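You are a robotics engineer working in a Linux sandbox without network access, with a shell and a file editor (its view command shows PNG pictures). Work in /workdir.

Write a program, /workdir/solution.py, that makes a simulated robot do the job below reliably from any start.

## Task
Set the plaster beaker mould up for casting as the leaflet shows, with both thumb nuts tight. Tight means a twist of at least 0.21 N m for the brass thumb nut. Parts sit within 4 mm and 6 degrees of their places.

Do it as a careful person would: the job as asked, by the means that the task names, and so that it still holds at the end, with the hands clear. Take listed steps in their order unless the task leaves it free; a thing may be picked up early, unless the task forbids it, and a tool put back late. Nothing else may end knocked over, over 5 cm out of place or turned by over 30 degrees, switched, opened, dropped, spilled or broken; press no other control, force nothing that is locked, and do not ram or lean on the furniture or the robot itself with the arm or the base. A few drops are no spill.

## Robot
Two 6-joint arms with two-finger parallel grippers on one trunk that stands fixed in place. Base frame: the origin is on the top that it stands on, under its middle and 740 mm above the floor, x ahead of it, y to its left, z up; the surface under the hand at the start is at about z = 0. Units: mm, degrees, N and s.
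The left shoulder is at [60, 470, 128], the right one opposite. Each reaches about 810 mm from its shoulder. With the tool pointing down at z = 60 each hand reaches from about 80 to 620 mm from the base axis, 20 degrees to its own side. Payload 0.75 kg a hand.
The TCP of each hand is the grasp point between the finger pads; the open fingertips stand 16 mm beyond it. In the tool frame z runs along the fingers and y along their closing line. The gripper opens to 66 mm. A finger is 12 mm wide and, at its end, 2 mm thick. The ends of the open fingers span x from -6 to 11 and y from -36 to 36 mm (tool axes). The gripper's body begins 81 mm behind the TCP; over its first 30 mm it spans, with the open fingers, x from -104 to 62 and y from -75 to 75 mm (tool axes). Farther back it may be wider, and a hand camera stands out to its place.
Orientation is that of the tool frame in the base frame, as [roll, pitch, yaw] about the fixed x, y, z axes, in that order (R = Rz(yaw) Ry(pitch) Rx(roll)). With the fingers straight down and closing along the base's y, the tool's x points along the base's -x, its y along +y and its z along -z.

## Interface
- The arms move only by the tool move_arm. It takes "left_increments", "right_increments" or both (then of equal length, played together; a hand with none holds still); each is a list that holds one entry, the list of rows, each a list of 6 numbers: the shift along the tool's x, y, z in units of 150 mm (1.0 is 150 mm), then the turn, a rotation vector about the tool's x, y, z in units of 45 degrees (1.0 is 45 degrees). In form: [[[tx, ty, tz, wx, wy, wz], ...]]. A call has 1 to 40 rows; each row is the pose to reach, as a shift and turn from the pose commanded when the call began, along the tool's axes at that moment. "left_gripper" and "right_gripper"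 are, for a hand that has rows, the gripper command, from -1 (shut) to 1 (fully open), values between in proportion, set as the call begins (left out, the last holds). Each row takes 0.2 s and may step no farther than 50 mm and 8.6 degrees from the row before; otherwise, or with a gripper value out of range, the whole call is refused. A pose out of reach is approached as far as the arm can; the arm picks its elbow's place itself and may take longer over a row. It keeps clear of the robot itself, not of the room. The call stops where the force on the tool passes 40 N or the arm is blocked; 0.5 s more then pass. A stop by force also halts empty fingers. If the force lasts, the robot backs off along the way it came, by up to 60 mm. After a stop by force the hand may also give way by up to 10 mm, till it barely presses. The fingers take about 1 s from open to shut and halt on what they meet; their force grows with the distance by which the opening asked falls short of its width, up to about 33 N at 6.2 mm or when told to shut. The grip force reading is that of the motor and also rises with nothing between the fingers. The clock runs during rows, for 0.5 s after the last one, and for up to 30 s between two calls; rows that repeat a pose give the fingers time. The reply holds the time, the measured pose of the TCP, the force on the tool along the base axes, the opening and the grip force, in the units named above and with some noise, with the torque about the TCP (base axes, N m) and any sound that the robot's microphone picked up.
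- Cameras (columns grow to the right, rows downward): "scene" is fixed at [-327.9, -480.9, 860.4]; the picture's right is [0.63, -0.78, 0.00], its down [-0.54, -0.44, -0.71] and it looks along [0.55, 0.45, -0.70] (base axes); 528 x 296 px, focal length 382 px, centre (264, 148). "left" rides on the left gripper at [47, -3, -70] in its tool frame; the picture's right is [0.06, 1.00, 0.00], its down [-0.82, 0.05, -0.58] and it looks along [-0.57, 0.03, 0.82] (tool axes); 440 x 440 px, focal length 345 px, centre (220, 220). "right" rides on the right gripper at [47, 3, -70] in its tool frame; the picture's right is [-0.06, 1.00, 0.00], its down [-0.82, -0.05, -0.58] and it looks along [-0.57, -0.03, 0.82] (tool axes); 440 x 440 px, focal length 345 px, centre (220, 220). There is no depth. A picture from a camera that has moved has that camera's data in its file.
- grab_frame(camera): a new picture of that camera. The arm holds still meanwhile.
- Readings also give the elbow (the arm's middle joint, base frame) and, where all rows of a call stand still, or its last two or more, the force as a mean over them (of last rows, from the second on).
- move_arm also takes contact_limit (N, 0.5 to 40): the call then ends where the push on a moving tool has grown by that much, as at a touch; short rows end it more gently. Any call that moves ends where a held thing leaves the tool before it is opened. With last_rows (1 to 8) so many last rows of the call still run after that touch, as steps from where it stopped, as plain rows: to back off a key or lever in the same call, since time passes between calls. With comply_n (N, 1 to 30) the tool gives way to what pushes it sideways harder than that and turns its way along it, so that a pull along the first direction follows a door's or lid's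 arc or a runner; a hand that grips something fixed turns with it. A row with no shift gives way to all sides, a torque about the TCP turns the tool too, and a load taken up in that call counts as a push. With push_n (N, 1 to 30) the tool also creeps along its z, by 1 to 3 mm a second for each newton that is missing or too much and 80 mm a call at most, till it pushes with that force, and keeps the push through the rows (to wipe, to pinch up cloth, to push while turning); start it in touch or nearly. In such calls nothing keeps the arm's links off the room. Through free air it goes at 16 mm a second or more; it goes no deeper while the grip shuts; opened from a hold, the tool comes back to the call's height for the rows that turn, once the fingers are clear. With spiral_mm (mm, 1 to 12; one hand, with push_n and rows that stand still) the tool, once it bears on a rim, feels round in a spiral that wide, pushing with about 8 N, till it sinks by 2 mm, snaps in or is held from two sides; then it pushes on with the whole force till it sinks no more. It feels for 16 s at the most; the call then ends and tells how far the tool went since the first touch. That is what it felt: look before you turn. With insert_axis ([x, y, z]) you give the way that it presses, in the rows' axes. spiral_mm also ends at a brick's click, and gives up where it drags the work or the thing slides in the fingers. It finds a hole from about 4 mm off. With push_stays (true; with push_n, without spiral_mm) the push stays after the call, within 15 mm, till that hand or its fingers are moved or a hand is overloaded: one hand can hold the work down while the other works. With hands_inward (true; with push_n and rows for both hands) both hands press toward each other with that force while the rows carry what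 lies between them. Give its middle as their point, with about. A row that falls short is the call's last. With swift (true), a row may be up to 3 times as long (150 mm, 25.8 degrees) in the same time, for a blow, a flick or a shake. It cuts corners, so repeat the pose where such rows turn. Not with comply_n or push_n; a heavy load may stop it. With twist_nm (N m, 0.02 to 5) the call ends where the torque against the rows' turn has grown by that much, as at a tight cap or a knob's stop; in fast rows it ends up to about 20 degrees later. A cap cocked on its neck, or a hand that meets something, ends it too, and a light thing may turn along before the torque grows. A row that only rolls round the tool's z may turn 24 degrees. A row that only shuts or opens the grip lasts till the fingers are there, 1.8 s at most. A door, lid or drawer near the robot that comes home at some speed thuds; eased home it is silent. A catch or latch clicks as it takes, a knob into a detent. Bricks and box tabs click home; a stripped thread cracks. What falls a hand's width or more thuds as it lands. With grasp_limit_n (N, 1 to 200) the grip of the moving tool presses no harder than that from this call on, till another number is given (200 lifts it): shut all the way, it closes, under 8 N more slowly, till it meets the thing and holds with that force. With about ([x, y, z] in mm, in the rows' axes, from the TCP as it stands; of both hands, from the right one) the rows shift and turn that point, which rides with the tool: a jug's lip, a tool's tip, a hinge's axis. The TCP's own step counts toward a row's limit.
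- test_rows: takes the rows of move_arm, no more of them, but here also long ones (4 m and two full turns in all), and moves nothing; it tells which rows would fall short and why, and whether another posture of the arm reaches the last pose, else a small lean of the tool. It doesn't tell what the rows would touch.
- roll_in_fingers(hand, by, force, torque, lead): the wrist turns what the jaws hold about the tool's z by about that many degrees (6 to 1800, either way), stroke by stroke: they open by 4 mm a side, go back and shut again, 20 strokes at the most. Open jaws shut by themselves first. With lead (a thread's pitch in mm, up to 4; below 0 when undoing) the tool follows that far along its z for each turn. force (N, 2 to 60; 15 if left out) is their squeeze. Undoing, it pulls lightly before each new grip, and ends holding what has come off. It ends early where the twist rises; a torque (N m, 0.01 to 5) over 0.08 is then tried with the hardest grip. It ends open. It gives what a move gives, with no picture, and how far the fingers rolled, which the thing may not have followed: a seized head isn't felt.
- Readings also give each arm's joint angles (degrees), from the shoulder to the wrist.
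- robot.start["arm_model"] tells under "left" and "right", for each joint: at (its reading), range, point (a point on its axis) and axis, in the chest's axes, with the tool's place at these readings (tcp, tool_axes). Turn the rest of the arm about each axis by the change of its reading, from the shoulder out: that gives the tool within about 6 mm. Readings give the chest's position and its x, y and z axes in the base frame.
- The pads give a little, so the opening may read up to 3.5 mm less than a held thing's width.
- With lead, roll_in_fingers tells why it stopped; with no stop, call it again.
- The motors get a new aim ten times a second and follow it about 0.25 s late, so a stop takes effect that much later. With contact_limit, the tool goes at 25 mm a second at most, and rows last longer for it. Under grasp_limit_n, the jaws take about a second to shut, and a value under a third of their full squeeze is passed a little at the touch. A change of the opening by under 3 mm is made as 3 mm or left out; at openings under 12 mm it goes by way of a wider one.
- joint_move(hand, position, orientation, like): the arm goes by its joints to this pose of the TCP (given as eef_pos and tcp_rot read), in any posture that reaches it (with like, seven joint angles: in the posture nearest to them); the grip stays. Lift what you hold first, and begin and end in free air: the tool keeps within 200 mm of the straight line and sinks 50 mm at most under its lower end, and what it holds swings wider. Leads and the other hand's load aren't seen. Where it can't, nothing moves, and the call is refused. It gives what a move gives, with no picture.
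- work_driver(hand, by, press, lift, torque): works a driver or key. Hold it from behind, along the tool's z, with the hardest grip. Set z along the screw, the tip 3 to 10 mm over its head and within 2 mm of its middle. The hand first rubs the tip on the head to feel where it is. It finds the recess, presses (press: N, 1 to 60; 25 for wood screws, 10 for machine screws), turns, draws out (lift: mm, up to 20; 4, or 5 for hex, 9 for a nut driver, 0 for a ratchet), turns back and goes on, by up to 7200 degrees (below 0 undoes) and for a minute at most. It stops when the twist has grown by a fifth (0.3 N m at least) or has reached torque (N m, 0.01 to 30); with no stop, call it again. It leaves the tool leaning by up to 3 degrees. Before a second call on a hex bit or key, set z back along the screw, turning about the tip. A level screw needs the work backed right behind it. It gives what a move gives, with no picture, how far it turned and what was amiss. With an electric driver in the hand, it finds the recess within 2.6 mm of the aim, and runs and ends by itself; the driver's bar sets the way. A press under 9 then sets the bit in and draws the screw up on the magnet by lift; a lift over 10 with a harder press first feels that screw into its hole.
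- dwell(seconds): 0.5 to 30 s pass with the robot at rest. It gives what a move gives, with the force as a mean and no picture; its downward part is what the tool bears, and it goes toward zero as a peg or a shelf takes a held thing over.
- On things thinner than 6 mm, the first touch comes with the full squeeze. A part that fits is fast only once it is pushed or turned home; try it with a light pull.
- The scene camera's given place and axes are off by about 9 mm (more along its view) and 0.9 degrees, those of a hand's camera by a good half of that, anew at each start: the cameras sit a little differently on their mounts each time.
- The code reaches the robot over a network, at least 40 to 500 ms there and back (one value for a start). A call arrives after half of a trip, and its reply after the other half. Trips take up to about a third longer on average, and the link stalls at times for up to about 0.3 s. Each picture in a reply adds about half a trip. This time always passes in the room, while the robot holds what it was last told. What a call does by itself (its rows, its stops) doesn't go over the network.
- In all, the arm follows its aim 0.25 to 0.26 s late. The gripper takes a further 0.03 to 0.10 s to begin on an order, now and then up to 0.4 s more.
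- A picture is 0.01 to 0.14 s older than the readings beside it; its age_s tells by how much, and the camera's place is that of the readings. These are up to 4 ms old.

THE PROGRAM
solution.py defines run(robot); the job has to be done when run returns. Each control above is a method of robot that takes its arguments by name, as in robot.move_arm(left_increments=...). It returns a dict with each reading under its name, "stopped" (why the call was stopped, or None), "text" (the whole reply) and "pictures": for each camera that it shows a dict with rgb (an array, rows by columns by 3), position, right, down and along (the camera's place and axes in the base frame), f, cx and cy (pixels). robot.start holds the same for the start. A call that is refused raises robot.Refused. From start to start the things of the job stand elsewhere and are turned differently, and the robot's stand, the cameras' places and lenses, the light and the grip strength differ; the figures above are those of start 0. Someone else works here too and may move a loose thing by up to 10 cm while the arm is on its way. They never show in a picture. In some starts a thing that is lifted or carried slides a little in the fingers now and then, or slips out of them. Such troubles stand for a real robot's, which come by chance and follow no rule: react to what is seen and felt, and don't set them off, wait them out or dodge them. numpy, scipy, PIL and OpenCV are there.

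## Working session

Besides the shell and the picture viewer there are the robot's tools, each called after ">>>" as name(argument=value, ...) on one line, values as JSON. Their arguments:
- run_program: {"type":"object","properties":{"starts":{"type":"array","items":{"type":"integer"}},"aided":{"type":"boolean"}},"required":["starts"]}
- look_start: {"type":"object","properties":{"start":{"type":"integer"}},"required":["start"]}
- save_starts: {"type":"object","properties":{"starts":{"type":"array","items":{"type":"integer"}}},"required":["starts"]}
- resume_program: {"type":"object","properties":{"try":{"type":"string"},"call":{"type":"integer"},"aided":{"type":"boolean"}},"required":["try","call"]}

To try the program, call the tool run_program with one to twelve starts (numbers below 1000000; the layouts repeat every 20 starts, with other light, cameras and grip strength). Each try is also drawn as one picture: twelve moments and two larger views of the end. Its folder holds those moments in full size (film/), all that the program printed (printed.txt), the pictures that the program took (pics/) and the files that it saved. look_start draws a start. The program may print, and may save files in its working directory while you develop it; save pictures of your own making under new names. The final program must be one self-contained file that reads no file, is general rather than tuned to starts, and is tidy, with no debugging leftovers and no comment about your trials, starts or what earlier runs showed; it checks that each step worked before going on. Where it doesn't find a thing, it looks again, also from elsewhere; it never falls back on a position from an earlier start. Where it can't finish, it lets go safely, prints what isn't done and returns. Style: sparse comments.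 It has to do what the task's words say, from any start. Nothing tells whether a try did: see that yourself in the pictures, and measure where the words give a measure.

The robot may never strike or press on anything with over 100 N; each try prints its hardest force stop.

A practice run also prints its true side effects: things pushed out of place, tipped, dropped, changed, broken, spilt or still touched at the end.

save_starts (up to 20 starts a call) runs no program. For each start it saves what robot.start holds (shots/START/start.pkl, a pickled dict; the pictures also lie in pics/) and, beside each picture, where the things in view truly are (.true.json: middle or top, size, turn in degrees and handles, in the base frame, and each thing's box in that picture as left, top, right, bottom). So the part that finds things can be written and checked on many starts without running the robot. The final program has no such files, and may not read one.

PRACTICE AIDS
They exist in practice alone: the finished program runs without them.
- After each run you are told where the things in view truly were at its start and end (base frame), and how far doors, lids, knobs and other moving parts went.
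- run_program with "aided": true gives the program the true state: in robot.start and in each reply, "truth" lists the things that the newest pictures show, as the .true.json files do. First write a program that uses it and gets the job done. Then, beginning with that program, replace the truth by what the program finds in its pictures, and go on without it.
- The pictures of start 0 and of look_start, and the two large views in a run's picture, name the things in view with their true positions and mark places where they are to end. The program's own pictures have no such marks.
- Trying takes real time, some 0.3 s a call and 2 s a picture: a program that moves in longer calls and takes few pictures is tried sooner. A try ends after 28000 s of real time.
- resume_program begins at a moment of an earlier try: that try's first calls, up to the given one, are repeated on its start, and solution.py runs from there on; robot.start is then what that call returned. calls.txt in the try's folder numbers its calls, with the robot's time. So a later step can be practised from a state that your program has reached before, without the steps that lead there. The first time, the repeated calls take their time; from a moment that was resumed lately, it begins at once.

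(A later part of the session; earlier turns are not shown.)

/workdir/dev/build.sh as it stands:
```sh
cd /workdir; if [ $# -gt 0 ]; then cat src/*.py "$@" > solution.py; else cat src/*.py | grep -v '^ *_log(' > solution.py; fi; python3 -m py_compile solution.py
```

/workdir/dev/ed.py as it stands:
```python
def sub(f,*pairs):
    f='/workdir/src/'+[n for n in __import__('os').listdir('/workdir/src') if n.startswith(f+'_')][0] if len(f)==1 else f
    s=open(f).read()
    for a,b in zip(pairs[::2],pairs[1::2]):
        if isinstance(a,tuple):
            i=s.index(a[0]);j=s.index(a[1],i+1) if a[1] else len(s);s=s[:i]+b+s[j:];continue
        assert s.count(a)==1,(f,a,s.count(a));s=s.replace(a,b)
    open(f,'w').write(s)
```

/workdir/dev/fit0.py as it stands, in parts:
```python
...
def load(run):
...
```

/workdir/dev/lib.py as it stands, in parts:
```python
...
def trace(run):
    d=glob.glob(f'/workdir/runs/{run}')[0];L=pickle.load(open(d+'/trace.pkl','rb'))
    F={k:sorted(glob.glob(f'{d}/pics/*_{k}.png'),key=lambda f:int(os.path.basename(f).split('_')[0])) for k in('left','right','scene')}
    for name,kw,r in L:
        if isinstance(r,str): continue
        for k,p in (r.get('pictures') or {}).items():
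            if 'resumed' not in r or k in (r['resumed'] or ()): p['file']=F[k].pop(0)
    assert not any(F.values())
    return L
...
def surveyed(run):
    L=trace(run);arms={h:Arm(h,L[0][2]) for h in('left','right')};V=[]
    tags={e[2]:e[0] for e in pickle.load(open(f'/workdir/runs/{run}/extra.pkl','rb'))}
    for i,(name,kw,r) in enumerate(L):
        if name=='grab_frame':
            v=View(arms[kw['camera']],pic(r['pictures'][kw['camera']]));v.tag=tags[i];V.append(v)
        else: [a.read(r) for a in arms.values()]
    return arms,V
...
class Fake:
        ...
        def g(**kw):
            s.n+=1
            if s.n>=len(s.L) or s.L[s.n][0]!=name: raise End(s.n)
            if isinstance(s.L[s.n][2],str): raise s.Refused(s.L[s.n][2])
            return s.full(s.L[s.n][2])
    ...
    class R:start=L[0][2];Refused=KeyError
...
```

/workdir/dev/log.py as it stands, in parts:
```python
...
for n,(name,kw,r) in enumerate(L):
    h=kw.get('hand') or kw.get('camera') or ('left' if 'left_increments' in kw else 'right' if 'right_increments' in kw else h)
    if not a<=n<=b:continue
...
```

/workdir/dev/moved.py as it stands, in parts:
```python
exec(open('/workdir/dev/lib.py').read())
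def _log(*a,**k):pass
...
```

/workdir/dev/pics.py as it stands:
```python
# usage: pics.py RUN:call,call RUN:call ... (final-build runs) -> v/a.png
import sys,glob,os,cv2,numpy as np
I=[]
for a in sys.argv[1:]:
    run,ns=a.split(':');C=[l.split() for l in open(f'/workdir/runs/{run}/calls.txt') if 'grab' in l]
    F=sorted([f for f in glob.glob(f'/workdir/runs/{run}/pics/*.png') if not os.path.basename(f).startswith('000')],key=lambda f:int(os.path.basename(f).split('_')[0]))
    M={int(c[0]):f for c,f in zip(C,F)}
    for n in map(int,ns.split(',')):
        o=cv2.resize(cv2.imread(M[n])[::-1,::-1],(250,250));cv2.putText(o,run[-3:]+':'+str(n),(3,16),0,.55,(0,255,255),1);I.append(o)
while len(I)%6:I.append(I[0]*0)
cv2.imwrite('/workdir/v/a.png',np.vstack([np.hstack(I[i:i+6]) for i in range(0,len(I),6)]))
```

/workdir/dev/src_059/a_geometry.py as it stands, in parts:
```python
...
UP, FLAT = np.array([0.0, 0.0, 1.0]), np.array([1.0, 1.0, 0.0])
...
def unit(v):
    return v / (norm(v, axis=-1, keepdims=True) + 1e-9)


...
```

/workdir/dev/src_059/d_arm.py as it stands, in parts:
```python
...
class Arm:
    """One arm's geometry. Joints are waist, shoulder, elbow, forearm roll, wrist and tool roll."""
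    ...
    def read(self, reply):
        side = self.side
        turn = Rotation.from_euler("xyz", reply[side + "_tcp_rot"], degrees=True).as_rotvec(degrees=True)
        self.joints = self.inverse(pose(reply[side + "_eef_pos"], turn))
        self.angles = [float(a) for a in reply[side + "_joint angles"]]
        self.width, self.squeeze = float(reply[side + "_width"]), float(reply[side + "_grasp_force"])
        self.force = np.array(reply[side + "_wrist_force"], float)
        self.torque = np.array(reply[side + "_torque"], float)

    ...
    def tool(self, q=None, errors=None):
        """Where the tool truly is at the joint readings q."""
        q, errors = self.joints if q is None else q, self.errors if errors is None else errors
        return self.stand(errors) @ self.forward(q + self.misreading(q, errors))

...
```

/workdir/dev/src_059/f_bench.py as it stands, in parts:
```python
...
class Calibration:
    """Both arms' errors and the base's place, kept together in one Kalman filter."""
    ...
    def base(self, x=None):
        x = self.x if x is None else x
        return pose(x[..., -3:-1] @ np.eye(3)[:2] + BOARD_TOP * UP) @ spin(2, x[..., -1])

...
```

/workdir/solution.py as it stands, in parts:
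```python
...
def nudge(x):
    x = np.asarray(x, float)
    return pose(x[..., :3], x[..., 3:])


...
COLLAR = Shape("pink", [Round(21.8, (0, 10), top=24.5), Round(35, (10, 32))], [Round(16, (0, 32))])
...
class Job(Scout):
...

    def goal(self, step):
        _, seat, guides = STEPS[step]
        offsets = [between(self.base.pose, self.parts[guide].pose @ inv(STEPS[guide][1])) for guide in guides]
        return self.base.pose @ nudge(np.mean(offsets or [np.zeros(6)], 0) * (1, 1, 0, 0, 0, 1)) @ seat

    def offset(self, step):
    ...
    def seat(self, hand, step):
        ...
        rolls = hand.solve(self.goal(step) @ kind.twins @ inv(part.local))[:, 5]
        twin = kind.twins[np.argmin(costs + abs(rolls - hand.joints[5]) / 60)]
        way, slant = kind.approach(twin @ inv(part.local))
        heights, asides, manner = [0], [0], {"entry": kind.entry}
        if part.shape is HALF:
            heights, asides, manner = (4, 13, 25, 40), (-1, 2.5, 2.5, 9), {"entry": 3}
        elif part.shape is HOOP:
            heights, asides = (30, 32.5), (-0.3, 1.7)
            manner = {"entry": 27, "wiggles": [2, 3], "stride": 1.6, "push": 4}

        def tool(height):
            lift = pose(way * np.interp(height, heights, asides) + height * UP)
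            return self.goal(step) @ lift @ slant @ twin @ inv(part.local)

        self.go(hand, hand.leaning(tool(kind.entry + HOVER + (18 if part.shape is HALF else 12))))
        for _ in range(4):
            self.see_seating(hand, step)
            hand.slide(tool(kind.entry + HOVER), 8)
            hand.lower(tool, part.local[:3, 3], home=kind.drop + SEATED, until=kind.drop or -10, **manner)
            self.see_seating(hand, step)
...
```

```bash
cd /workdir; for s in 229 230 231 232 233 234 235 236 237 238; do echo -n "$s: "; grep joint_move runs/059_start$s/calls.txt | awk '{printf "%s ",$1}'; echo; done; for s in 230 234; do echo -n "$s grabs: "; grep grab runs/059_start$s/calls.txt | awk '{printf "%s ",$1}'; echo; done; head -c 600 shots/0/pics/000_scene.true.json; ls runs/059_start230/film
```

```text
229: 2 4 
230: 2 4 
231: 2 4 
232: 2 4 136 139 
233: 2 4 59 186 
234: 2 4 
235: 2 4 150 153 669 736 
236: 2 4 87 139 218 
237: 2 4 
238: 2 4 
230 grabs: 6 8 10 12 14 17 19 21 23 25 28 30 32 34 39 41 43 45 48 50 56 58 69 74 77 79 85 88 101 106 108 110 116 118 131 137 140 142 148 150 180 186 188 205 207 223 225 241 243 254 256 258 260 266 268 279 284 287 289 295 297 320 325 328 330 336 355 358 361 363 365 367 369 373 375 381 383 394 399 402 600 603 605 611 613 624 629 632 851 853 855 861 863 879 884 
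234 grabs: 6 8 10 12 14 17 19 21 23 25 28 30 32 34 39 41 43 45 47 50 52 58 60 75 80 82 84 90 92 104 110 112 114 120 122 134 140 143 145 151 154 184 189 192 226 228 246 249 274 277 294 297 313 315 317 319 325 327 344 349 352 354 360 362 386 391 393 395 401 403 417 422 424 623 625 627 633 635 648 653 656 826 829 831 837 839 851 856 
{"time_s": 0.0, "things": [{"name": "mould clamp base", "centre": [325.0, 25.0, 101.0], "size": [220.0, 140.0, 178.0], "yaw": -90.0, "tilt": 0, "foot_top_z": [12.0, 190.0], "box": [230, 91, 315, 180]}, {"name": "plaster foot block", "centre": [410.0, 315.0, 29.0], "size": [109.0, 89.0, 33.0], "yaw": -90.0, "tilt": 0, "foot_top_z": [12.0, 45.0], "box": [201, 83, 241, 111]}, {"name": "plaster mould half", "centre": [269.0, 316.0, 50.0], "size": [108.0, 44.0, 75.0], "yaw": -22.0, "tilt": 0, "foot_top_z": [12.0, 87.0], "box": [172, 95, 210, 129]}, {"name": "plaster mould half", "centre": [133.0, 200_0s.png
01_38s.png
02_110s.png
03_158s.png
04_221s.png
05_355s.png
06_493s.png
07_766s.png
08_896s.png
09_1051s.png
10_1292s.png
11_1443s.png
```

```bash
cd /workdir; python3 dev/pics.py 059_start230:256,258,279,284,402,884 059_start234:140,315,317,319,344,349,352,354,386,391,424,856
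```

```text
(no output)
```

View /workdir/v/a.png

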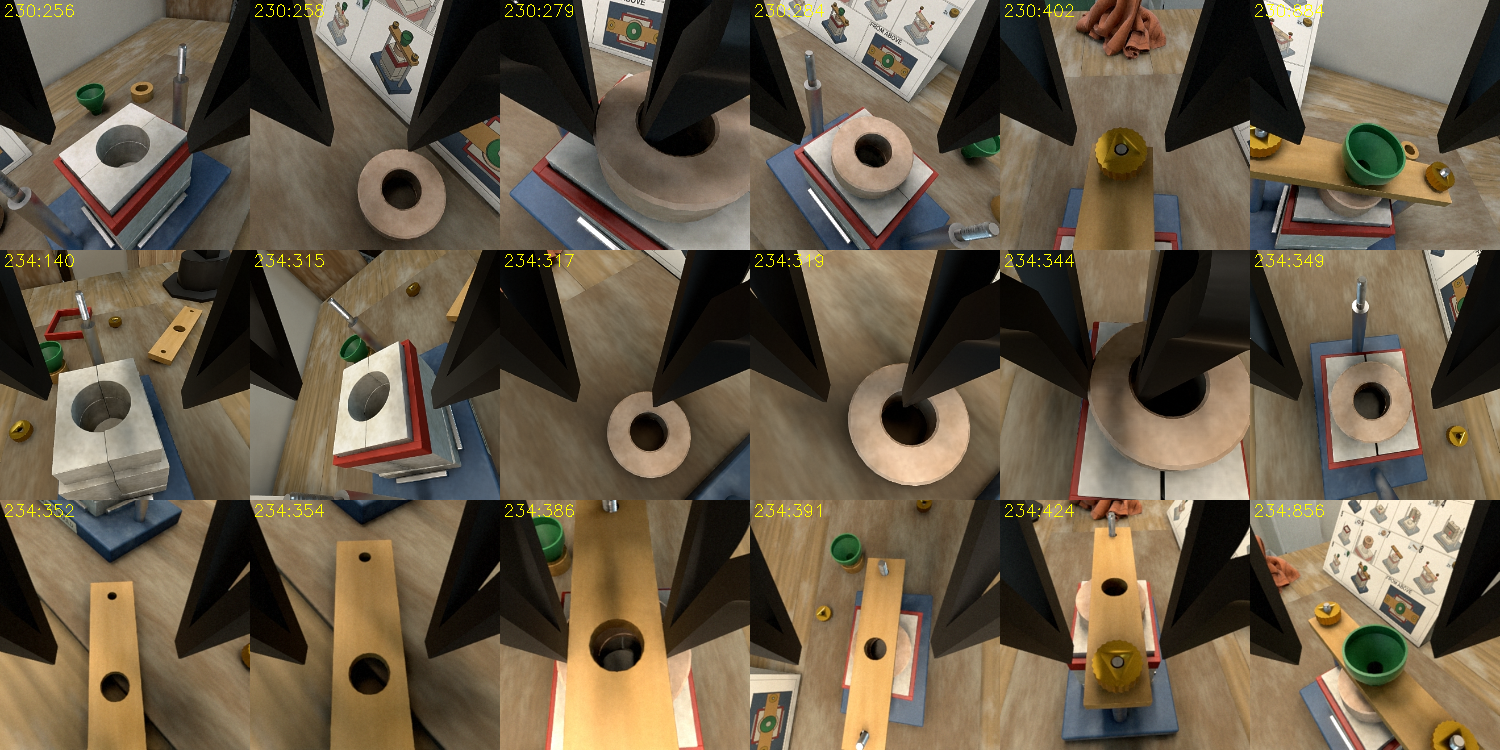

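```bash
cd /workdir; awk '$1>=325&&$1<=349{printf "%s:%.1f ",$1,$2-p}{p=$2}' runs/059_start234/calls.txt; echo; grep -n "^COLLAR" -A2 src/b_shapes.py; grep -n "^HALF" -A2 src/b_shapes.py; cat > /tmp/f.py <<'E'
exec(open('/workdir/dev/lib.py').read())
for d in sorted(glob.glob('/workdir/runs/03[179]*/trace.pkl')+glob.glob('/workdir/runs/041*/trace.pkl')+glob.glob('/workdir/runs/058*/trace.pkl')):
    G=[l.split() for l in open(d.replace('trace.pkl','log.txt')) if l[:1].isdigit()]
    e=[int(l[0]) for l in G if l[1:3]==['DONE','collar']]
    if not e:continue
    L=pickle.load(open(d,'rb'));I=[i for i in range(e[0]-28,e[0]) if isinstance(L[i][2],dict) and 'lower' in L[i][2]['who']]
    s='left' if 'left_increments' in L[I[0]][1] else 'right';z=np.array([L[i][2][s+'_eef_pos'][2] for i in I])
    low=[' '.join(l[2:]) for l in G if l[1:2]==['low'] and int(l[0])<e[0]][-1]
    tr=[L[i][2].get('truth') for i in range(e[0]-2,e[0]+1) if L[i][0]=='grab_frame'][-1] or []
    P={}
    for t in tr:P.setdefault(t['name'].split()[-1],[]).append(np.array(t.get('centre',[0,0,0])[:2]))
    try:x=(P['collar'][0]-P['base'][0],np.mean(P['half'],0)-P['base'][0],round(norm(P['half'][0]-P['half'][1]),1))
    except Exception:x=()
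    print(d[14:17],d[23:-10],len(I),'w%d'%sum('wiggle' in L[i][2]['who'] for i in I),''.join('%.0f '%(v-z[-1]) for i,v in zip(I,z) if 'wiggle' in L[i+1][2]['who']),'F',np.round(np.subtract(L[I[-1]][2][s+'_wrist_force'],L[I[2]][2][s+'_wrist_force'])),*x)
E
python3 /tmp/f.py
```

```text
325:0.1 326:4.4 327:0.1 328:1.9 329:0.9 330:0.9 331:0.8 332:0.9 333:0.8 334:0.9 335:0.8 336:3.9 337:0.8 338:3.9 339:0.8 340:3.9 341:0.8 342:0.9 343:0.9 344:0.1 345:1.3 346:1.6 347:1.7 348:1.9 349:0.1 
161:COLLAR = Shape("pink", [Round(21.8, (0, 10), top=24.5), Round(35, (10, 32))], [Round(16, (0, 32))])
162-BAR = Shape("wood", [Box(105, 22, (0, 12))],
163-            [Round(12.3, (0, 12))] + [Round(4.7, (0, 12), STUD_X * s) for s in SIDES])
158:HALF = Shape("white", [Box(54, (0.4, 43.8), (0, 48.3)), Box(49.3, (0.4, 39), (48.3, 75))],
159-             [Round(26, (0, 75))], [line((26 * s, 0.4, 0), (26 * s, 0.4, 75)) for s in SIDES])
160-HOOP = Shape("red", [Box(55.8, 45.7, (0.2, 17.8))], [Box(50.2, 40.2, (0.2, 17.8))])
031 36 10 w0  F [-3.  3. 12.] [2. 0.] [ 1.5 -0.5] 43.9
031 40 10 w0  F [-1.  1.  1.] [-1.  2.] [0. 1.] 44.0
031 42 12 w0  F [-1. -0.  9.] [1. 0.] [ 1.  -1.5] 44.0
031 44 8 w0  F [ 3. -3. 11.] [2. 1.] [2.  1.5] 43.2
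031 45 10 w0  F [-1.  1. 15.] [ 2. -2.] [ 2. -1.] 44.0
031 46 9 w0  F [ 0. -1.  3.] [ 0. -3.] [ 1.  -1.5] 44.0
031 47 10 w0  F [0. 0. 2.] [0. 0.] [1. 0.] 44.4
031 53 11 w0  F [-2.  2.  5.] [1. 0.] [ 1.5 -1. ] 44.0
031 55 10 w0  F [-2.  0. 14.] [3. 0.] [2. 0.] 43.9
037 61 8 w0  F [ 0. -3. 11.] [0. 1.] [0. 0.] 43.2
037 63 11 w0  F [-1.  1.  3.] [1. 0.] [2. 0.] 44.7
037 68 11 w0  F [-1.  2.  6.] [-1. -1.] [ 0. -1.] 43.9
037 69 13 w0  F [-3.  4.  9.] [ 0. -1.] [ 1.5 -1. ] 43.0
037 70 10 w0  F [-0.  1. 14.] [2. 0.] [ 1.5 -0.5] 43.3
037 71 11 w0  F [0. 1. 2.] [-1. -1.] [-0.5 -0.5] 43.7
037 72 9 w0  F [-0. -2. 12.] [ 1. -1.] [ 1.5 -0.5] 44.9
037 74 7 w0  F [ 2. -3.  8.] [ 0. -2.] [ 0.  -0.5] 44.0
037 77 9 w0  F [ 2. -0. 11.] [ 1. -1.] [ 2.  -0.5] 44.0
037 78 11 w0  F [-0.  1.  4.] [ 0. -1.] [ 0. -1.] 44.0
039 107 8 w0  F [ 2. -2. 12.] [1. 0.] [ 0.5 -0.5] 43.6
039 127 9 w0  F [ 1. -1. 11.] [1. 0.] [ 1.  -0.5] 43.4
041 121 8 w0  F [ 1. -2. 10.] [ 3. -1.] [ 1.5 -0.5] 43.9
041 122 9 w0  F [ 2. -5. 13.] [ 1. -3.] [ 1.  -1.5] 44.0
041 123 11 w0  F [-1.  0.  5.] [1. 3.] [1.5 1.5] 43.6
041 124 8 w0  F [ 1. -1.  9.] [0. 0.] [0.5 0. ] 44.1
041 125 8 w0  F [ 1.  1. 12.] [ 1. -2.] [ 2. -2.] 44.0
041 128 9 w0  F [ 2. -3. 13.] [ 2. -1.] [1.5 0. ] 44.0
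041 129 10 w0  F [ 1.  1. 11.] [ 1. -3.] [ 1.  -1.5] 44.0
041 131 11 w0  F [-1.  0.  3.] [0. 2.] [1.  1.5] 43.3
041 147 11 w0  F [0. 1. 4.] [0. 0.] [ 0.  -0.5] 43.4
058 223 10 w0  F [-0.  1.  3.] [1. 0.] [ 1.5 -0.5] 43.9
058 225 9 w0  F [ 3. -1. 12.] [ 0. -1.] [ 1.  -1.5] 43.0
```

```bash
cd /workdir; cat > dev/drift.py <<'E'
exec(open('/workdir/dev/lib.py').read())
for shape,name in (('FOOT','block'),('COLLAR','collar')):
  A=[]
  for d in sorted(sum([glob.glob(f'/workdir/runs/{p}*/trace.pkl') for p in sys.argv[1:]],[])):
    L=pickle.load(open(d,'rb'));F=[f for f in pickle.load(open(d.replace('trace','fits'),'rb')) if f['shape']==shape]
    S=[f for f in F if f['tag']=='saw'][:1]
    if not S:continue
    f=S[0];H=[g for g in F if g['tag']=='held' and g['n']<f['n']]
    if len(H)<2:continue
    h=H[-1];s=L[h['n']][1]['camera'];arms={k:Arm(k,L[0][2]) for k in('left','right')};C=Calibration(list(arms.values()));a=arms[s]
    out=unit((C.base(f['cal'])[:3,3]-a.shoulder)*FLAT);R=np.array([out,np.cross(UP,out)])[:,:2]
    def tr(n):
        P={t['name'].split()[-1]:np.array(t.get('centre',[0,0,0])[:2]) for t in L[n][2].get('truth') or []}
        return R@(P[name]-P['base']) if name in P and 'base' in P else [np.nan]*2
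    C.x[:]=h['cal'];a.read(L[h['n']-1][2]);loc=inv(a.tool())@h['guess'];path=[]
    for i in range(H[-2]['n']+1,h['n']):
        a.read(L[i][2]);p=(a.tool()@loc)[:3,3]-C.base()[:3,3];path.append([*R@p[:2],p[2]])
    path=np.array(path);k=np.argmax(path[:,2]<path[-1,2]+0.7)
    A.append([*path[max(k-1,0),:2],*path[k,:2],*path[-1,:2],*R@(h['pose']-C.base(h['cal']))[:2,3],*tr(h['n']),*R@(f['pose']-C.base(f['cal']))[:2,3],*tr(f['n']),len(path)-1-k,path[-1,2]])
  A=np.array(A);print(shape,len(A),'\n  before | touch | end | seen held | true held | seen after | true after | steps, z');print(np.nanmean(A,0).round(1));print(np.nanstd(A,0).round(1));print('seen-true',np.nanmean(A[:,10:12]-A[:,12:14],0),np.nanstd(A[:,10:12]-A[:,12:14],0),'max true',np.nanmax(norm(A[:,12:14],axis=1)),'max seen',np.sort(norm(A[:,10:12],axis=1))[-5:])
E
python3 dev/drift.py 031 037 039 041 058
```

```text
FOOT 34 
  before | touch | end | seen held | true held | seen after | true after | steps, z
[ 0.   0.1  0.1  0.1  0.3  0.1  0.1  0.1  0.4  0.3 -0.   0.1  0.4  0.2  1.3 23.3]
[0.6 0.6 0.6 0.6 0.6 0.6 0.6 0.6 0.6 0.7 0.6 0.7 0.6 0.6 0.8 4.9]
seen-true [-0.4  -0.14] [0.58 0.66] max true 1.4142135623704282 max seen [1.37 1.4  1.53 1.71 2.58]
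COLLAR 32 
  before | touch | end | seen held | true held | seen after | true after | steps, z
[  0.5   0.5   0.6   0.5   0.8   0.5   0.8   0.5   0.8   0.4   1.    0.6   0.8   0.4   1.6 108.1]
[1.  1.  1.1 1.  1.2 1.  1.2 1.  1.3 1.1 1.3 1.1 1.3 1.1 0.7 0.5]
seen-true [0.19 0.2 ] [0.68 0.93] max true 3.1622776601629066 max seen [2.9  2.93 3.21 3.56 3.93]
```

```bash
cd /workdir; python3 - <<'E'
exec(open('/workdir/dev/ed.py').read())
sub('i','''    def goal(self, step):
''','''    def goal(self, step):
        """A step's seat, shifted along with the parts that guide it. The collar has play and goes only half as far."""
''','''        return self.base.pose @ nudge(np.mean(offsets or [np.zeros(6)], 0) * (1, 1, 0, 0, 0, 1)) @ seat
''','''        shift = np.mean(offsets or [np.zeros(6)], 0) * (1, 1, 0, 0, 0, 1)
        return self.base.pose @ nudge(shift / 2 if step == "collar" else shift) @ seat
''','''"stride": 1.6, "push": 4}
''','''"stride": 1.6, "push": 4}
        elif part.shape is COLLAR:
            manner = {"entry": 5, "wiggles": []}
''')
E
sh dev/build.sh; awk 'length>120' solution.py; diff dev/solution_059.py solution.py; cp solution.py dev/solution_060.py; cp -r src dev/src_060
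```

```text
1608a1609
>         """A step's seat, shifted along with the parts that guide it. The collar has play and goes only half as far."""
1611c1612,1613
<         return self.base.pose @ nudge(np.mean(offsets or [np.zeros(6)], 0) * (1, 1, 0, 0, 0, 1)) @ seat
---
>         shift = np.mean(offsets or [np.zeros(6)], 0) * (1, 1, 0, 0, 0, 1)
>         return self.base.pose @ nudge(shift / 2 if step == "collar" else shift) @ seat
1716a1719,1720
>         elif part.shape is COLLAR:
>             manner = {"entry": 5, "wiggles": []}
```

>>> run_program(starts=[239,240,241,242,243,245,246,249,254,255])

```text
start 239: the program ran to its end; ended at 1368 s after 860 calls; force stops 0; side effects: none; picture: runs/060_start239/film.png
truly, at the start (base frame, mm): mould clamp base middle [307.0, 17.0, 101.0], turned -25.0 degrees; plaster foot block middle [410.0, 315.0, 29.0], turned -90.0 degrees; plaster mould half middle [306.0, 387.0, 50.0], turned -75.0 degrees; plaster mould half middle [174.0, 243.0, 50.0], turned 26.0 degrees; mould hoop middle [452.0, -344.0, 19.0], turned 139.0 degrees; plaster pouring collar middle [425.0, 200.0, 28.0], turned -90.0 degrees; wooden clamp bar middle [210.0, -220.0, 18.0], turned -90.0 degrees; slip funnel middle [415.0, -150.0, 43.0], turned -90.0 degrees; brass thumb nut middle [272.0, -140.0, 21.0], turned 162.0 degrees; brass thumb nut middle [323.0, -266.0, 21.0], turned -39.0 degrees; wooden funnel ring middle [415.0, -150.0, 24.0], turned -90.0 degrees; mould board middle [325.0, 25.0, 6.0], turned -90.0 degrees; mould leaflet middle [596.0, 309.0, 133.0], turned -91.0 degrees
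truly, at the end (base frame, mm): mould clamp base middle [307.0, 16.0, 101.0], turned -25.0 degrees; plaster foot block middle [307.0, 15.0, 50.0], turned 155.0 degrees; plaster mould half middle [299.0, -5.0, 91.0], turned 155.0 degrees; plaster mould half middle [317.0, 35.0, 91.0], turned -25.0 degrees; mould hoop middle [308.0, 15.0, 113.0], turned -25.0 degrees; plaster pouring collar middle [308.0, 15.0, 137.0], turned -119.0 degrees; wooden clamp bar middle [307.0, 16.0, 159.0], turned -25.0 degrees; slip funnel middle [307.0, 17.0, 172.0], turned -62.0 degrees; brass thumb nut middle [227.0, 53.0, 174.0], turned -72.0 degrees; brass thumb nut middle [386.0, -22.0, 174.0], turned -145.0 degrees; orange t-shirt middle [309.0, 571.0, 35.0], its own corners (two of the hem, then the upper outer ends) [[229.0, 576.0, 2.0], [306.0, 595.0, 2.0], [326.0, 471.0, 1.0], [249.0, 643.0, 3.0]], the middle of its top edge [402.0, 519.0, 2.0], 18% lying open; mould leaflet middle [596.0, 309.0, 133.0], turned -91.0 degrees; wooden funnel ring middle [414.0, -150.0, 24.0], turned -90.0 degrees
The mould is set up.

start 240: the program ran to its end; ended at 1471 s after 855 calls; force stops 0; side effects: none; picture: runs/060_start240/film.png
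truly, at the start (base frame, mm): mould clamp base middle [325.0, 25.0, 101.0], turned -90.0 degrees; plaster foot block middle [410.0, 315.0, 29.0], turned -90.0 degrees; plaster mould half middle [269.0, 316.0, 50.0], turned -22.0 degrees; plaster mould half middle [133.0, 261.0, 45.0], turned -57.0 degrees; mould hoop middle [389.0, -351.0, 20.0], turned 28.0 degrees; plaster pouring collar middle [382.0, 199.0, 28.0], turned -144.0 degrees; wooden clamp bar middle [167.0, -244.0, 18.0], turned -21.0 degrees; slip funnel middle [443.0, -2.0, 39.0], turned -104.0 degrees; brass thumb nut middle [272.0, -133.0, 21.0], turned -13.0 degrees; brass thumb nut middle [354.0, -227.0, 21.0], turned -152.0 degrees; mould board middle [325.0, 25.0, 6.0], turned -90.0 degrees; wooden funnel ring middle [415.0, -150.0, 24.0], turned -90.0 degrees; mould leaflet middle [591.0, 320.0, 133.0], turned -90.0 degrees
truly, at the end (base frame, mm): mould clamp base middle [325.0, 25.0, 101.0], turned -90.0 degrees; plaster foot block middle [326.0, 24.0, 50.0], turned -90.0 degrees; plaster mould half middle [347.0, 24.0, 91.0], turned -91.0 degrees; plaster mould half middle [303.0, 25.0, 91.0], turned 89.0 degrees; mould hoop middle [325.0, 24.0, 111.0], turned -91.0 degrees; plaster pouring collar middle [325.0, 23.0, 137.0], turned -130.0 degrees; wooden clamp bar middle [324.0, 24.0, 159.0], turned 90.0 degrees; slip funnel middle [325.0, 23.0, 172.0], turned -110.0 degrees; brass thumb nut middle [325.0, 113.0, 174.0], turned -3.0 degrees; brass thumb nut middle [325.0, -63.0, 174.0], turned -147.0 degrees; orange t-shirt middle [309.0, 571.0, 35.0], its own corners (two of the hem, then the upper outer ends) [[229.0, 576.0, 2.0], [306.0, 595.0, 2.0], [326.0, 471.0, 1.0],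 [249.0, 643.0, 3.0]], the middle of its top edge [402.0, 519.0, 2.0], 18% lying open; mould leaflet middle [591.0, 320.0, 133.0], turned -90.0 degrees; wooden funnel ring middle [415.0, -150.0, 24.0], turned -90.0 degrees
The mould is set up.

start 241: the program ran to its end; ended at 1762 s after 928 calls; force stops 0; side effects: none; picture: runs/060_start241/film.png
truly, at the start (base frame, mm): mould clamp base middle [281.0, 10.0, 101.0], turned -169.0 degrees; plaster foot block middle [401.0, 339.0, 29.0], turned 103.0 degrees; plaster mould half middle [302.0, 315.0, 50.0], turned -90.0 degrees; plaster mould half middle [119.0, 285.0, 38.0], turned -87.0 degrees; mould hoop middle [336.0, -332.0, 21.0], turned -102.0 degrees; plaster pouring collar middle [425.0, 200.0, 28.0], turned -90.0 degrees; wooden clamp bar middle [214.0, -297.0, 18.0], turned 73.0 degrees; slip funnel middle [467.0, -66.0, 39.0], turned 74.0 degrees; brass thumb nut middle [279.0, -134.0, 21.0], turned 135.0 degrees; brass thumb nut middle [319.0, -236.0, 21.0], turned -103.0 degrees; mould board middle [325.0, 25.0, 6.0], turned -90.0 degrees; wooden funnel ring middle [415.0, -150.0, 24.0], turned -90.0 degrees; mould leaflet middle [590.0, 295.0, 133.0], turned -90.0 degrees
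truly, at the end (base frame, mm): mould clamp base middle [281.0, 9.0, 101.0], turned -169.0 degrees; plaster foot block middle [282.0, 8.0, 50.0], turned 11.0 degrees; plaster mould half middle [278.0, 29.0, 91.0], turned 12.0 degrees; mould hoop middle [283.0, 8.0, 112.0], turned -168.0 degrees; plaster pouring collar middle [283.0, 8.0, 137.0], turned -126.0 degrees; wooden clamp bar middle [282.0, 8.0, 159.0], turned -169.0 degrees; slip funnel middle [282.0, 8.0, 172.0], turned 100.0 degrees; brass thumb nut middle [367.0, 25.0, 174.0], turned 38.0 degrees; brass thumb nut middle [195.0, -8.0, 174.0], turned -78.0 degrees; orange t-shirt middle [309.0, 571.0, 35.0], its own corners (two of the hem, then the upper outer ends) [[229.0, 576.0, 2.0], [306.0, 595.0, 2.0], [326.0, 471.0, 1.0], [249.0, 643.0, 3.0]], the middle of its top edge [402.0, 519.0, 2.0], 18% lying open; mould leaflet middle [590.0, 295.0, 133.0], turned -90.0 degrees; wooden funnel ring middle [415.0, -150.0, 24.0], turned -90.0 degrees
The mould is set up.

start 242: the program ran to its end; ended at 1505 s after 814 calls; force stops 0; side effects: none; picture: runs/060_start242/film.png
truly, at the start (base frame, mm): mould clamp base middle [312.0, 119.0, 101.0], turned 90.0 degrees; plaster foot block middle [460.0, 365.0, 29.0], turned -90.0 degrees; plaster mould half middle [365.0, 330.0, 50.0], turned 107.0 degrees; plaster mould half middle [273.0, 333.0, 50.0], turned 101.0 degrees; mould hoop middle [485.0, -268.0, 21.0], turned 154.0 degrees; plaster pouring collar middle [445.0, 201.0, 28.0], turned 176.0 degrees; wooden clamp bar middle [173.0, -194.0, 14.0], turned 126.0 degrees; slip funnel middle [511.0, -21.0, 39.0], turned -100.0 degrees; brass thumb nut middle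 [352.0, -68.0, 21.0], turned 7.0 degrees; brass thumb nut middle [330.0, -236.0, 21.0], turned -174.0 degrees; wooden funnel ring middle [465.0, -100.0, 24.0], turned -90.0 degrees; mould board middle [375.0, 75.0, 6.0], turned -90.0 degrees; mould leaflet middle [640.0, 345.0, 133.0], turned -90.0 degrees
truly, at the end (base frame, mm): mould clamp base middle [312.0, 119.0, 101.0], turned 90.0 degrees; plaster foot block middle [312.0, 118.0, 50.0], turned -90.0 degrees; plaster mould half middle [334.0, 118.0, 91.0], turned -89.0 degrees; plaster mould half middle [290.0, 117.0, 91.0], turned 91.0 degrees; mould hoop middle [312.0, 117.0, 112.0], turned -89.0 degrees; plaster pouring collar middle [312.0, 118.0, 137.0], turned 157.0 degrees; wooden clamp bar middle [312.0, 118.0, 159.0], turned 90.0 degrees; slip funnel middle [311.0, 118.0, 172.0], turned -114.0 degrees; brass thumb nut middle [312.0, 207.0, 174.0], turned 15.0 degrees; brass thumb nut middle [311.0, 31.0, 174.0], turned 134.0 degrees; orange t-shirt middle [359.0, 621.0, 35.0], its own corners (two of the hem, then the upper outer ends) [[279.0, 626.0, 2.0], [356.0, 645.0, 2.0], [376.0, 521.0, 1.0], [299.0, 693.0, 3.0]], the middle of its top edge [452.0, 569.0, 2.0], 18% lying open; mould leaflet middle [640.0, 345.0, 133.0], turned -90.0 degrees
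The mould is set up.

start 243: the program ran to its end; ended at 1657 s after 990 calls; force stops 0; side effects: none; picture: runs/060_start243/film.png
truly, at the start (base frame, mm): mould clamp base middle [345.0, -37.0, 101.0], turned -170.0 degrees; plaster foot block middle [456.0, 325.0, 29.0], turned -94.0 degrees; plaster mould half middle [362.0, 330.0, 50.0], turned -93.0 degrees; plaster mould half middle [206.0, 327.0, 48.0], turned 171.0 degrees; mould hoop middle [494.0, -333.0, 21.0], turned -114.0 degrees; plaster pouring collar middle [462.0, 159.0, 28.0], turned 95.0 degrees; wooden clamp bar middle [280.0, -305.0, 18.0], turned 94.0 degrees; slip funnel middle [465.0, -200.0, 43.0], turned -90.0 degrees; brass thumb nut middle [377.0, -219.0, 21.0], turned -103.0 degrees; brass thumb nut middle [381.0, -347.0, 21.0], turned 115.0 degrees; mould board middle [375.0, -25.0, 6.0], turned -90.0 degrees; wooden funnel ring middle [465.0, -200.0, 24.0], turned -90.0 degrees; mould leaflet middle [640.0, 245.0, 133.0], turned -90.0 degrees
truly, at the end (base frame, mm): mould clamp base middle [344.0, -39.0, 101.0], turned -170.0 degrees; plaster foot block middle [344.0, -39.0, 50.0], turned 10.0 degrees; plaster mould half middle [349.0, -61.0, 91.0], turned -169.0 degrees; plaster mould half middle [340.0, -19.0, 91.0], turned 11.0 degrees; mould hoop middle [345.0, -40.0, 111.0], turned 11.0 degrees; plaster pouring collar middle [344.0, -41.0, 137.0], turned -44.0 degrees; wooden clamp bar middle [344.0, -40.0, 159.0], turned -170.0 degrees; slip funnel middle [344.0, -41.0, 172.0], turned -39.0 degrees; brass thumb nut middle [431.0, -24.0, 174.0], turned -38.0 degrees; brass thumb nut middle [258.0, -54.0, 174.0], turned 143.0 degrees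; orange t-shirt middle [359.0, 521.0, 35.0], its own corners (two of the hem, then the upper outer ends) [[279.0, 526.0, 2.0], [356.0, 545.0, 2.0], [376.0, 421.0, 1.0], [299.0, 593.0, 3.0]], the middle of its top edge [452.0, 469.0, 2.0], 18% lying open
The mould is set up.

start 245: the program ran to its end; ended at 1609 s after 890 calls; force stops 0; side effects: none; picture: runs/060_start245/film.png
truly, at the start (base frame, mm): mould clamp base middle [315.0, 182.0, 101.0], turned 1.0 degrees; plaster foot block middle [472.0, 431.0, 29.0], turned -73.0 degrees; plaster mould half middle [352.0, 365.0, 50.0], turned -90.0 degrees; plaster mould half middle [242.0, 436.0, 50.0], turned 102.0 degrees; mould hoop middle [497.0, -287.0, 19.0], turned 36.0 degrees; plaster pouring collar middle [386.0, 51.0, 28.0], turned 2.0 degrees; wooden clamp bar middle [201.0, -184.0, 15.0], turned -77.0 degrees; slip funnel middle [465.0, -100.0, 43.0], turned -90.0 degrees; brass thumb nut middle [340.0, -51.0, 21.0], turned -61.0 degrees; brass thumb nut middle [351.0, -291.0, 21.0], turned 130.0 degrees; mould board middle [375.0, 75.0, 6.0], turned -90.0 degrees; wooden funnel ring middle [465.0, -100.0, 24.0], turned -90.0 degrees; mould leaflet middle [640.0, 345.0, 133.0], turned -90.0 degrees
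truly, at the end (base frame, mm): mould clamp base middle [316.0, 183.0, 101.0], turned 1.0 degrees; plaster foot block middle [317.0, 182.0, 50.0], turned 1.0 degrees; plaster mould half middle [317.0, 159.0, 91.0], turned -180.0 degrees; plaster mould half middle [316.0, 203.0, 91.0], turned 0.0 degrees; mould hoop middle [317.0, 181.0, 111.0], turned -180.0 degrees; plaster pouring collar middle [317.0, 182.0, 137.0], turned 39.0 degrees; wooden clamp bar middle [315.0, 183.0, 159.0], turned 1.0 degrees; slip funnel middle [316.0, 183.0, 172.0], turned -69.0 degrees; brass thumb nut middle [404.0, 184.0, 174.0], turned -61.0 degrees; brass thumb nut middle [228.0, 181.0, 174.0], turned -55.0 degrees; orange t-shirt middle [359.0, 621.0, 35.0], its own corners (two of the hem, then the upper outer ends) [[279.0, 626.0, 2.0], [356.0, 645.0, 2.0], [376.0, 521.0, 1.0], [299.0, 693.0, 3.0]], the middle of its top edge [452.0, 569.0, 2.0], 18% lying open; mould leaflet middle [640.0, 345.0, 133.0], turned -90.0 degrees
The mould is set up.

start 246: the program ran to its end; ended at 1416 s after 803 calls; force stops 0; side effects: none; picture: runs/060_start246/film.png
truly, at the start (base frame, mm): mould clamp base middle [325.0, 25.0, 101.0], turned -90.0 degrees; plaster foot block middle [410.0, 315.0, 29.0], turned -90.0 degrees; plaster mould half middle [302.0, 315.0, 50.0], turned -90.0 degrees; plaster mould half middle [203.0, 253.0, 50.0], turned 67.0 degrees; mould hoop middle [453.0, -312.0, 21.0], turned -16.0 degrees; plaster pouring collar middle [333.0, 196.0, 28.0], turned -88.0 degrees; wooden clamp bar middle [157.0, -230.0, 17.0], turned 139.0 degrees; slip funnel middle [438.0, -67.0, 39.0], turned -84.0 degrees; brass thumb nut middle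 [352.0, -174.0, 21.0], turned -152.0 degrees; brass thumb nut middle [346.0, -250.0, 21.0], turned -3.0 degrees; mould board middle [325.0, 25.0, 6.0], turned -90.0 degrees; wooden funnel ring middle [415.0, -150.0, 24.0], turned -90.0 degrees; mould leaflet middle [594.0, 293.0, 133.0], turned -89.0 degrees
truly, at the end (base frame, mm): mould clamp base middle [325.0, 25.0, 101.0], turned -90.0 degrees; plaster foot block middle [325.0, 24.0, 50.0], turned -90.0 degrees; plaster mould half middle [348.0, 24.0, 91.0], turned -89.0 degrees; plaster mould half middle [304.0, 24.0, 91.0], turned 91.0 degrees; mould hoop middle [326.0, 24.0, 112.0], turned 91.0 degrees; plaster pouring collar middle [326.0, 23.0, 137.0], turned -105.0 degrees; wooden clamp bar middle [325.0, 24.0, 159.0], turned 90.0 degrees; slip funnel middle [324.0, 23.0, 172.0], turned -140.0 degrees; brass thumb nut middle [325.0, -63.0, 174.0], turned -151.0 degrees; brass thumb nut middle [325.0, 113.0, 174.0], turned -101.0 degrees; orange t-shirt middle [309.0, 571.0, 35.0], its own corners (two of the hem, then the upper outer ends) [[229.0, 576.0, 2.0], [306.0, 595.0, 2.0], [326.0, 471.0, 1.0], [249.0, 643.0, 3.0]], the middle of its top edge [402.0, 519.0, 2.0], 18% lying open; mould leaflet middle [594.0, 293.0, 133.0], turned -89.0 degrees; wooden funnel ring middle [415.0, -150.0, 24.0], turned -90.0 degrees
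The mould is set up.

start 249: the program ran to its end; ended at 1593 s after 982 calls; force stops 0; side effects: none; picture: runs/060_start249/film.png
truly, at the start (base frame, mm): mould clamp base middle [375.0, 75.0, 101.0], turned -90.0 degrees; plaster foot block middle [460.0, 365.0, 29.0], turned -90.0 degrees; plaster mould half middle [352.0, 365.0, 50.0], turned -90.0 degrees; plaster mould half middle [254.0, 317.0, 50.0], turned 78.0 degrees; mould hoop middle [519.0, -240.0, 21.0], turned 20.0 degrees; plaster pouring collar middle [514.0, -17.0, 28.0], turned 79.0 degrees; wooden clamp bar middle [230.0, -181.0, 18.0], turned -117.0 degrees; slip funnel middle [465.0, -100.0, 43.0], turned -90.0 degrees; brass thumb nut middle [517.0, 65.0, 21.0], turned -156.0 degrees; brass thumb nut middle [341.0, -288.0, 21.0], turned -101.0 degrees; wooden funnel ring middle [465.0, -100.0, 24.0], turned -90.0 degrees; mould board middle [375.0, 75.0, 6.0], turned -90.0 degrees; mould leaflet middle [640.0, 345.0, 133.0], turned -90.0 degrees
truly, at the end (base frame, mm): mould clamp base middle [375.0, 75.0, 101.0], turned -90.0 degrees; plaster foot block middle [376.0, 74.0, 50.0], turned -90.0 degrees; plaster mould half middle [398.0, 74.0, 91.0], turned -90.0 degrees; plaster mould half middle [354.0, 74.0, 91.0], turned 90.0 degrees; mould hoop middle [376.0, 74.0, 111.0], turned 90.0 degrees; plaster pouring collar middle [375.0, 75.0, 137.0], turned 80.0 degrees; wooden clamp bar middle [375.0, 74.0, 159.0], turned 90.0 degrees; slip funnel middle [375.0, 75.0, 172.0], turned -171.0 degrees; brass thumb nut middle [375.0, 163.0, 174.0], turned -153.0 degrees; brass thumb nut middle [375.0, -13.0, 174.0], turned 162.0 degrees; mould leaflet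 middle [640.0, 345.0, 133.0], turned -90.0 degrees
The mould is set up.

start 254: the program ran to its end; ended at 982 s after 345 calls; force stops 0; side effects: none; picture: runs/060_start254/film.png
truly, at the start (base frame, mm): mould clamp base middle [375.0, -25.0, 101.0], turned -90.0 degrees; plaster foot block middle [460.0, 265.0, 29.0], turned -90.0 degrees; plaster mould half middle [344.0, 354.0, 48.0], turned -93.0 degrees; plaster mould half middle [201.0, 286.0, 47.0], turned 147.0 degrees; mould hoop middle [440.0, -363.0, 21.0], turned 78.0 degrees; plaster pouring collar middle [359.0, 146.0, 28.0], turned -26.0 degrees; wooden clamp bar middle [210.0, -250.0, 17.0], turned 50.0 degrees; slip funnel middle [465.0, -200.0, 43.0], turned -90.0 degrees; brass thumb nut middle [506.0, -87.0, 21.0], turned 13.0 degrees; brass thumb nut middle [334.0, -324.0, 21.0], turned 72.0 degrees; mould board middle [375.0, -25.0, 6.0], turned -90.0 degrees; wooden funnel ring middle [465.0, -200.0, 24.0], turned -90.0 degrees; mould leaflet middle [640.0, 245.0, 133.0], turned -90.0 degrees
truly, at the end (base frame, mm): mould clamp base middle [375.0, -25.0, 101.0], turned -90.0 degrees; plaster foot block middle [375.0, -26.0, 51.0], turned -90.0 degrees; plaster mould half middle [397.0, -26.0, 92.0], turned -90.0 degrees; plaster mould half middle [187.0, 240.0, 29.0], turned 135.0 degrees; mould hoop middle [440.0, -363.0, 21.0], turned 78.0 degrees; plaster pouring collar middle [359.0, 146.0, 28.0], turned -26.0 degrees; wooden clamp bar middle [210.0, -250.0, 17.0], turned 50.0 degrees; slip funnel middle [465.0, -200.0, 43.0], turned -90.0 degrees; brass thumb nut middle [334.0, -324.0, 21.0], turned 72.0 degrees; orange t-shirt middle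 [359.0, 521.0, 35.0], its own corners (two of the hem, then the upper outer ends) [[279.0, 526.0, 2.0], [356.0, 545.0, 2.0], [376.0, 421.0, 1.0], [299.0, 593.0, 3.0]], the middle of its top edge [452.0, 469.0, 2.0], 18% lying open; wooden funnel ring middle [465.0, -200.0, 24.0], turned -90.0 degrees
Stopped: the front half can't be brought home.
Not done: front half, hoop, collar, bar, first nut, second nut, funnel.

start 255: the program ran to its end; ended at 1676 s after 981 calls; force stops 0; side effects: none; picture: runs/060_start255/film.png
truly, at the start (base frame, mm): mould clamp base middle [368.0, 146.0, 101.0], turned 156.0 degrees; plaster foot block middle [460.0, 365.0, 29.0], turned -90.0 degrees; plaster mould half middle [352.0, 365.0, 50.0], turned -90.0 degrees; plaster mould half middle [242.0, 430.0, 50.0], turned -71.0 degrees; mould hoop middle [446.0, -308.0, 19.0], turned -26.0 degrees; plaster pouring collar middle [495.0, -24.0, 28.0], turned 176.0 degrees; wooden clamp bar middle [200.0, -196.0, 16.0], turned 48.0 degrees; slip funnel middle [465.0, -100.0, 43.0], turned -90.0 degrees; brass thumb nut middle [403.0, -118.0, 21.0], turned 82.0 degrees; brass thumb nut middle [319.0, -223.0, 21.0], turned 11.0 degrees; mould board middle [375.0, 75.0, 6.0], turned -90.0 degrees; wooden funnel ring middle [465.0, -100.0, 24.0], turned -90.0 degrees; mould leaflet middle [640.0, 345.0, 133.0], turned -90.0 degrees
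truly, at the end (base frame, mm): mould clamp base middle [369.0, 147.0, 101.0], turned 156.0 degrees; plaster foot block middle [370.0, 147.0, 50.0], turned 156.0 degrees; plaster mould half middle [361.0, 127.0, 91.0], turned 156.0 degrees; plaster mould half middle [380.0, 167.0, 91.0], turned -24.0 degrees; mould hoop middle [370.0, 147.0, 112.0], turned 155.0 degrees; plaster pouring collar middle [371.0, 146.0, 137.0], turned 162.0 degrees; wooden clamp bar middle [368.0, 147.0, 159.0], turned 156.0 degrees; slip funnel middle [369.0, 147.0, 172.0], turned -81.0 degrees; brass thumb nut middle [289.0, 183.0, 174.0], turned 95.0 degrees; brass thumb nut middle [449.0, 111.0, 174.0], turned 31.0 degrees; orange t-shirt middle [359.0, 621.0, 35.0], its own corners (two of the hem, then the upper outer ends) [[279.0, 626.0, 2.0], [356.0, 645.0, 2.0], [376.0, 521.0, 1.0], [299.0, 693.0, 3.0]], the middle of its top edge [452.0, 569.0, 2.0], 18% lying open; mould leaflet middle [640.0, 345.0, 133.0], turned -90.0 degrees
The mould is set up.
```

```bash
cd /workdir; for s in 239 240 241 242 243 245 246 249 254 255; do echo -n "$s: "; grep joint_move runs/060_start$s/calls.txt | awk '{printf "%s ",$1}'; echo; done; G=$(grep grab runs/060_start254/calls.txt | awk '$1>100{printf "%s,",$1}'); echo $G; python3 dev/pics.py 060_start254:$(echo $G | cut -d, -f1-30)
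```

```text
239: 2 4 
240: 2 4 
241: 2 4 115 164 175 178 
242: 2 4 
243: 2 4 
245: 2 4 
246: 2 4 
249: 2 4 
254: 2 4 118 121 
255: 2 4 
105,107,109,115,123,125,128,130,132,134,136,139,141,144,146,148,150,152,155,157,160,162,164,166,168,171,173,176,178,180,182,184,187,189,192,194,196,198,200,203,205,208,210,212,214,216,219,221,224,226,228,230,232,235,237,240,242,244,246,248,251,253,256,258,260,262,264,267,269,272,274,276,278,280,283,285,288,290,292,294,296,299,301,304,306,308,310,312,315,317,320,322,324,326,328,331,333,336,338,340,342,344,
```

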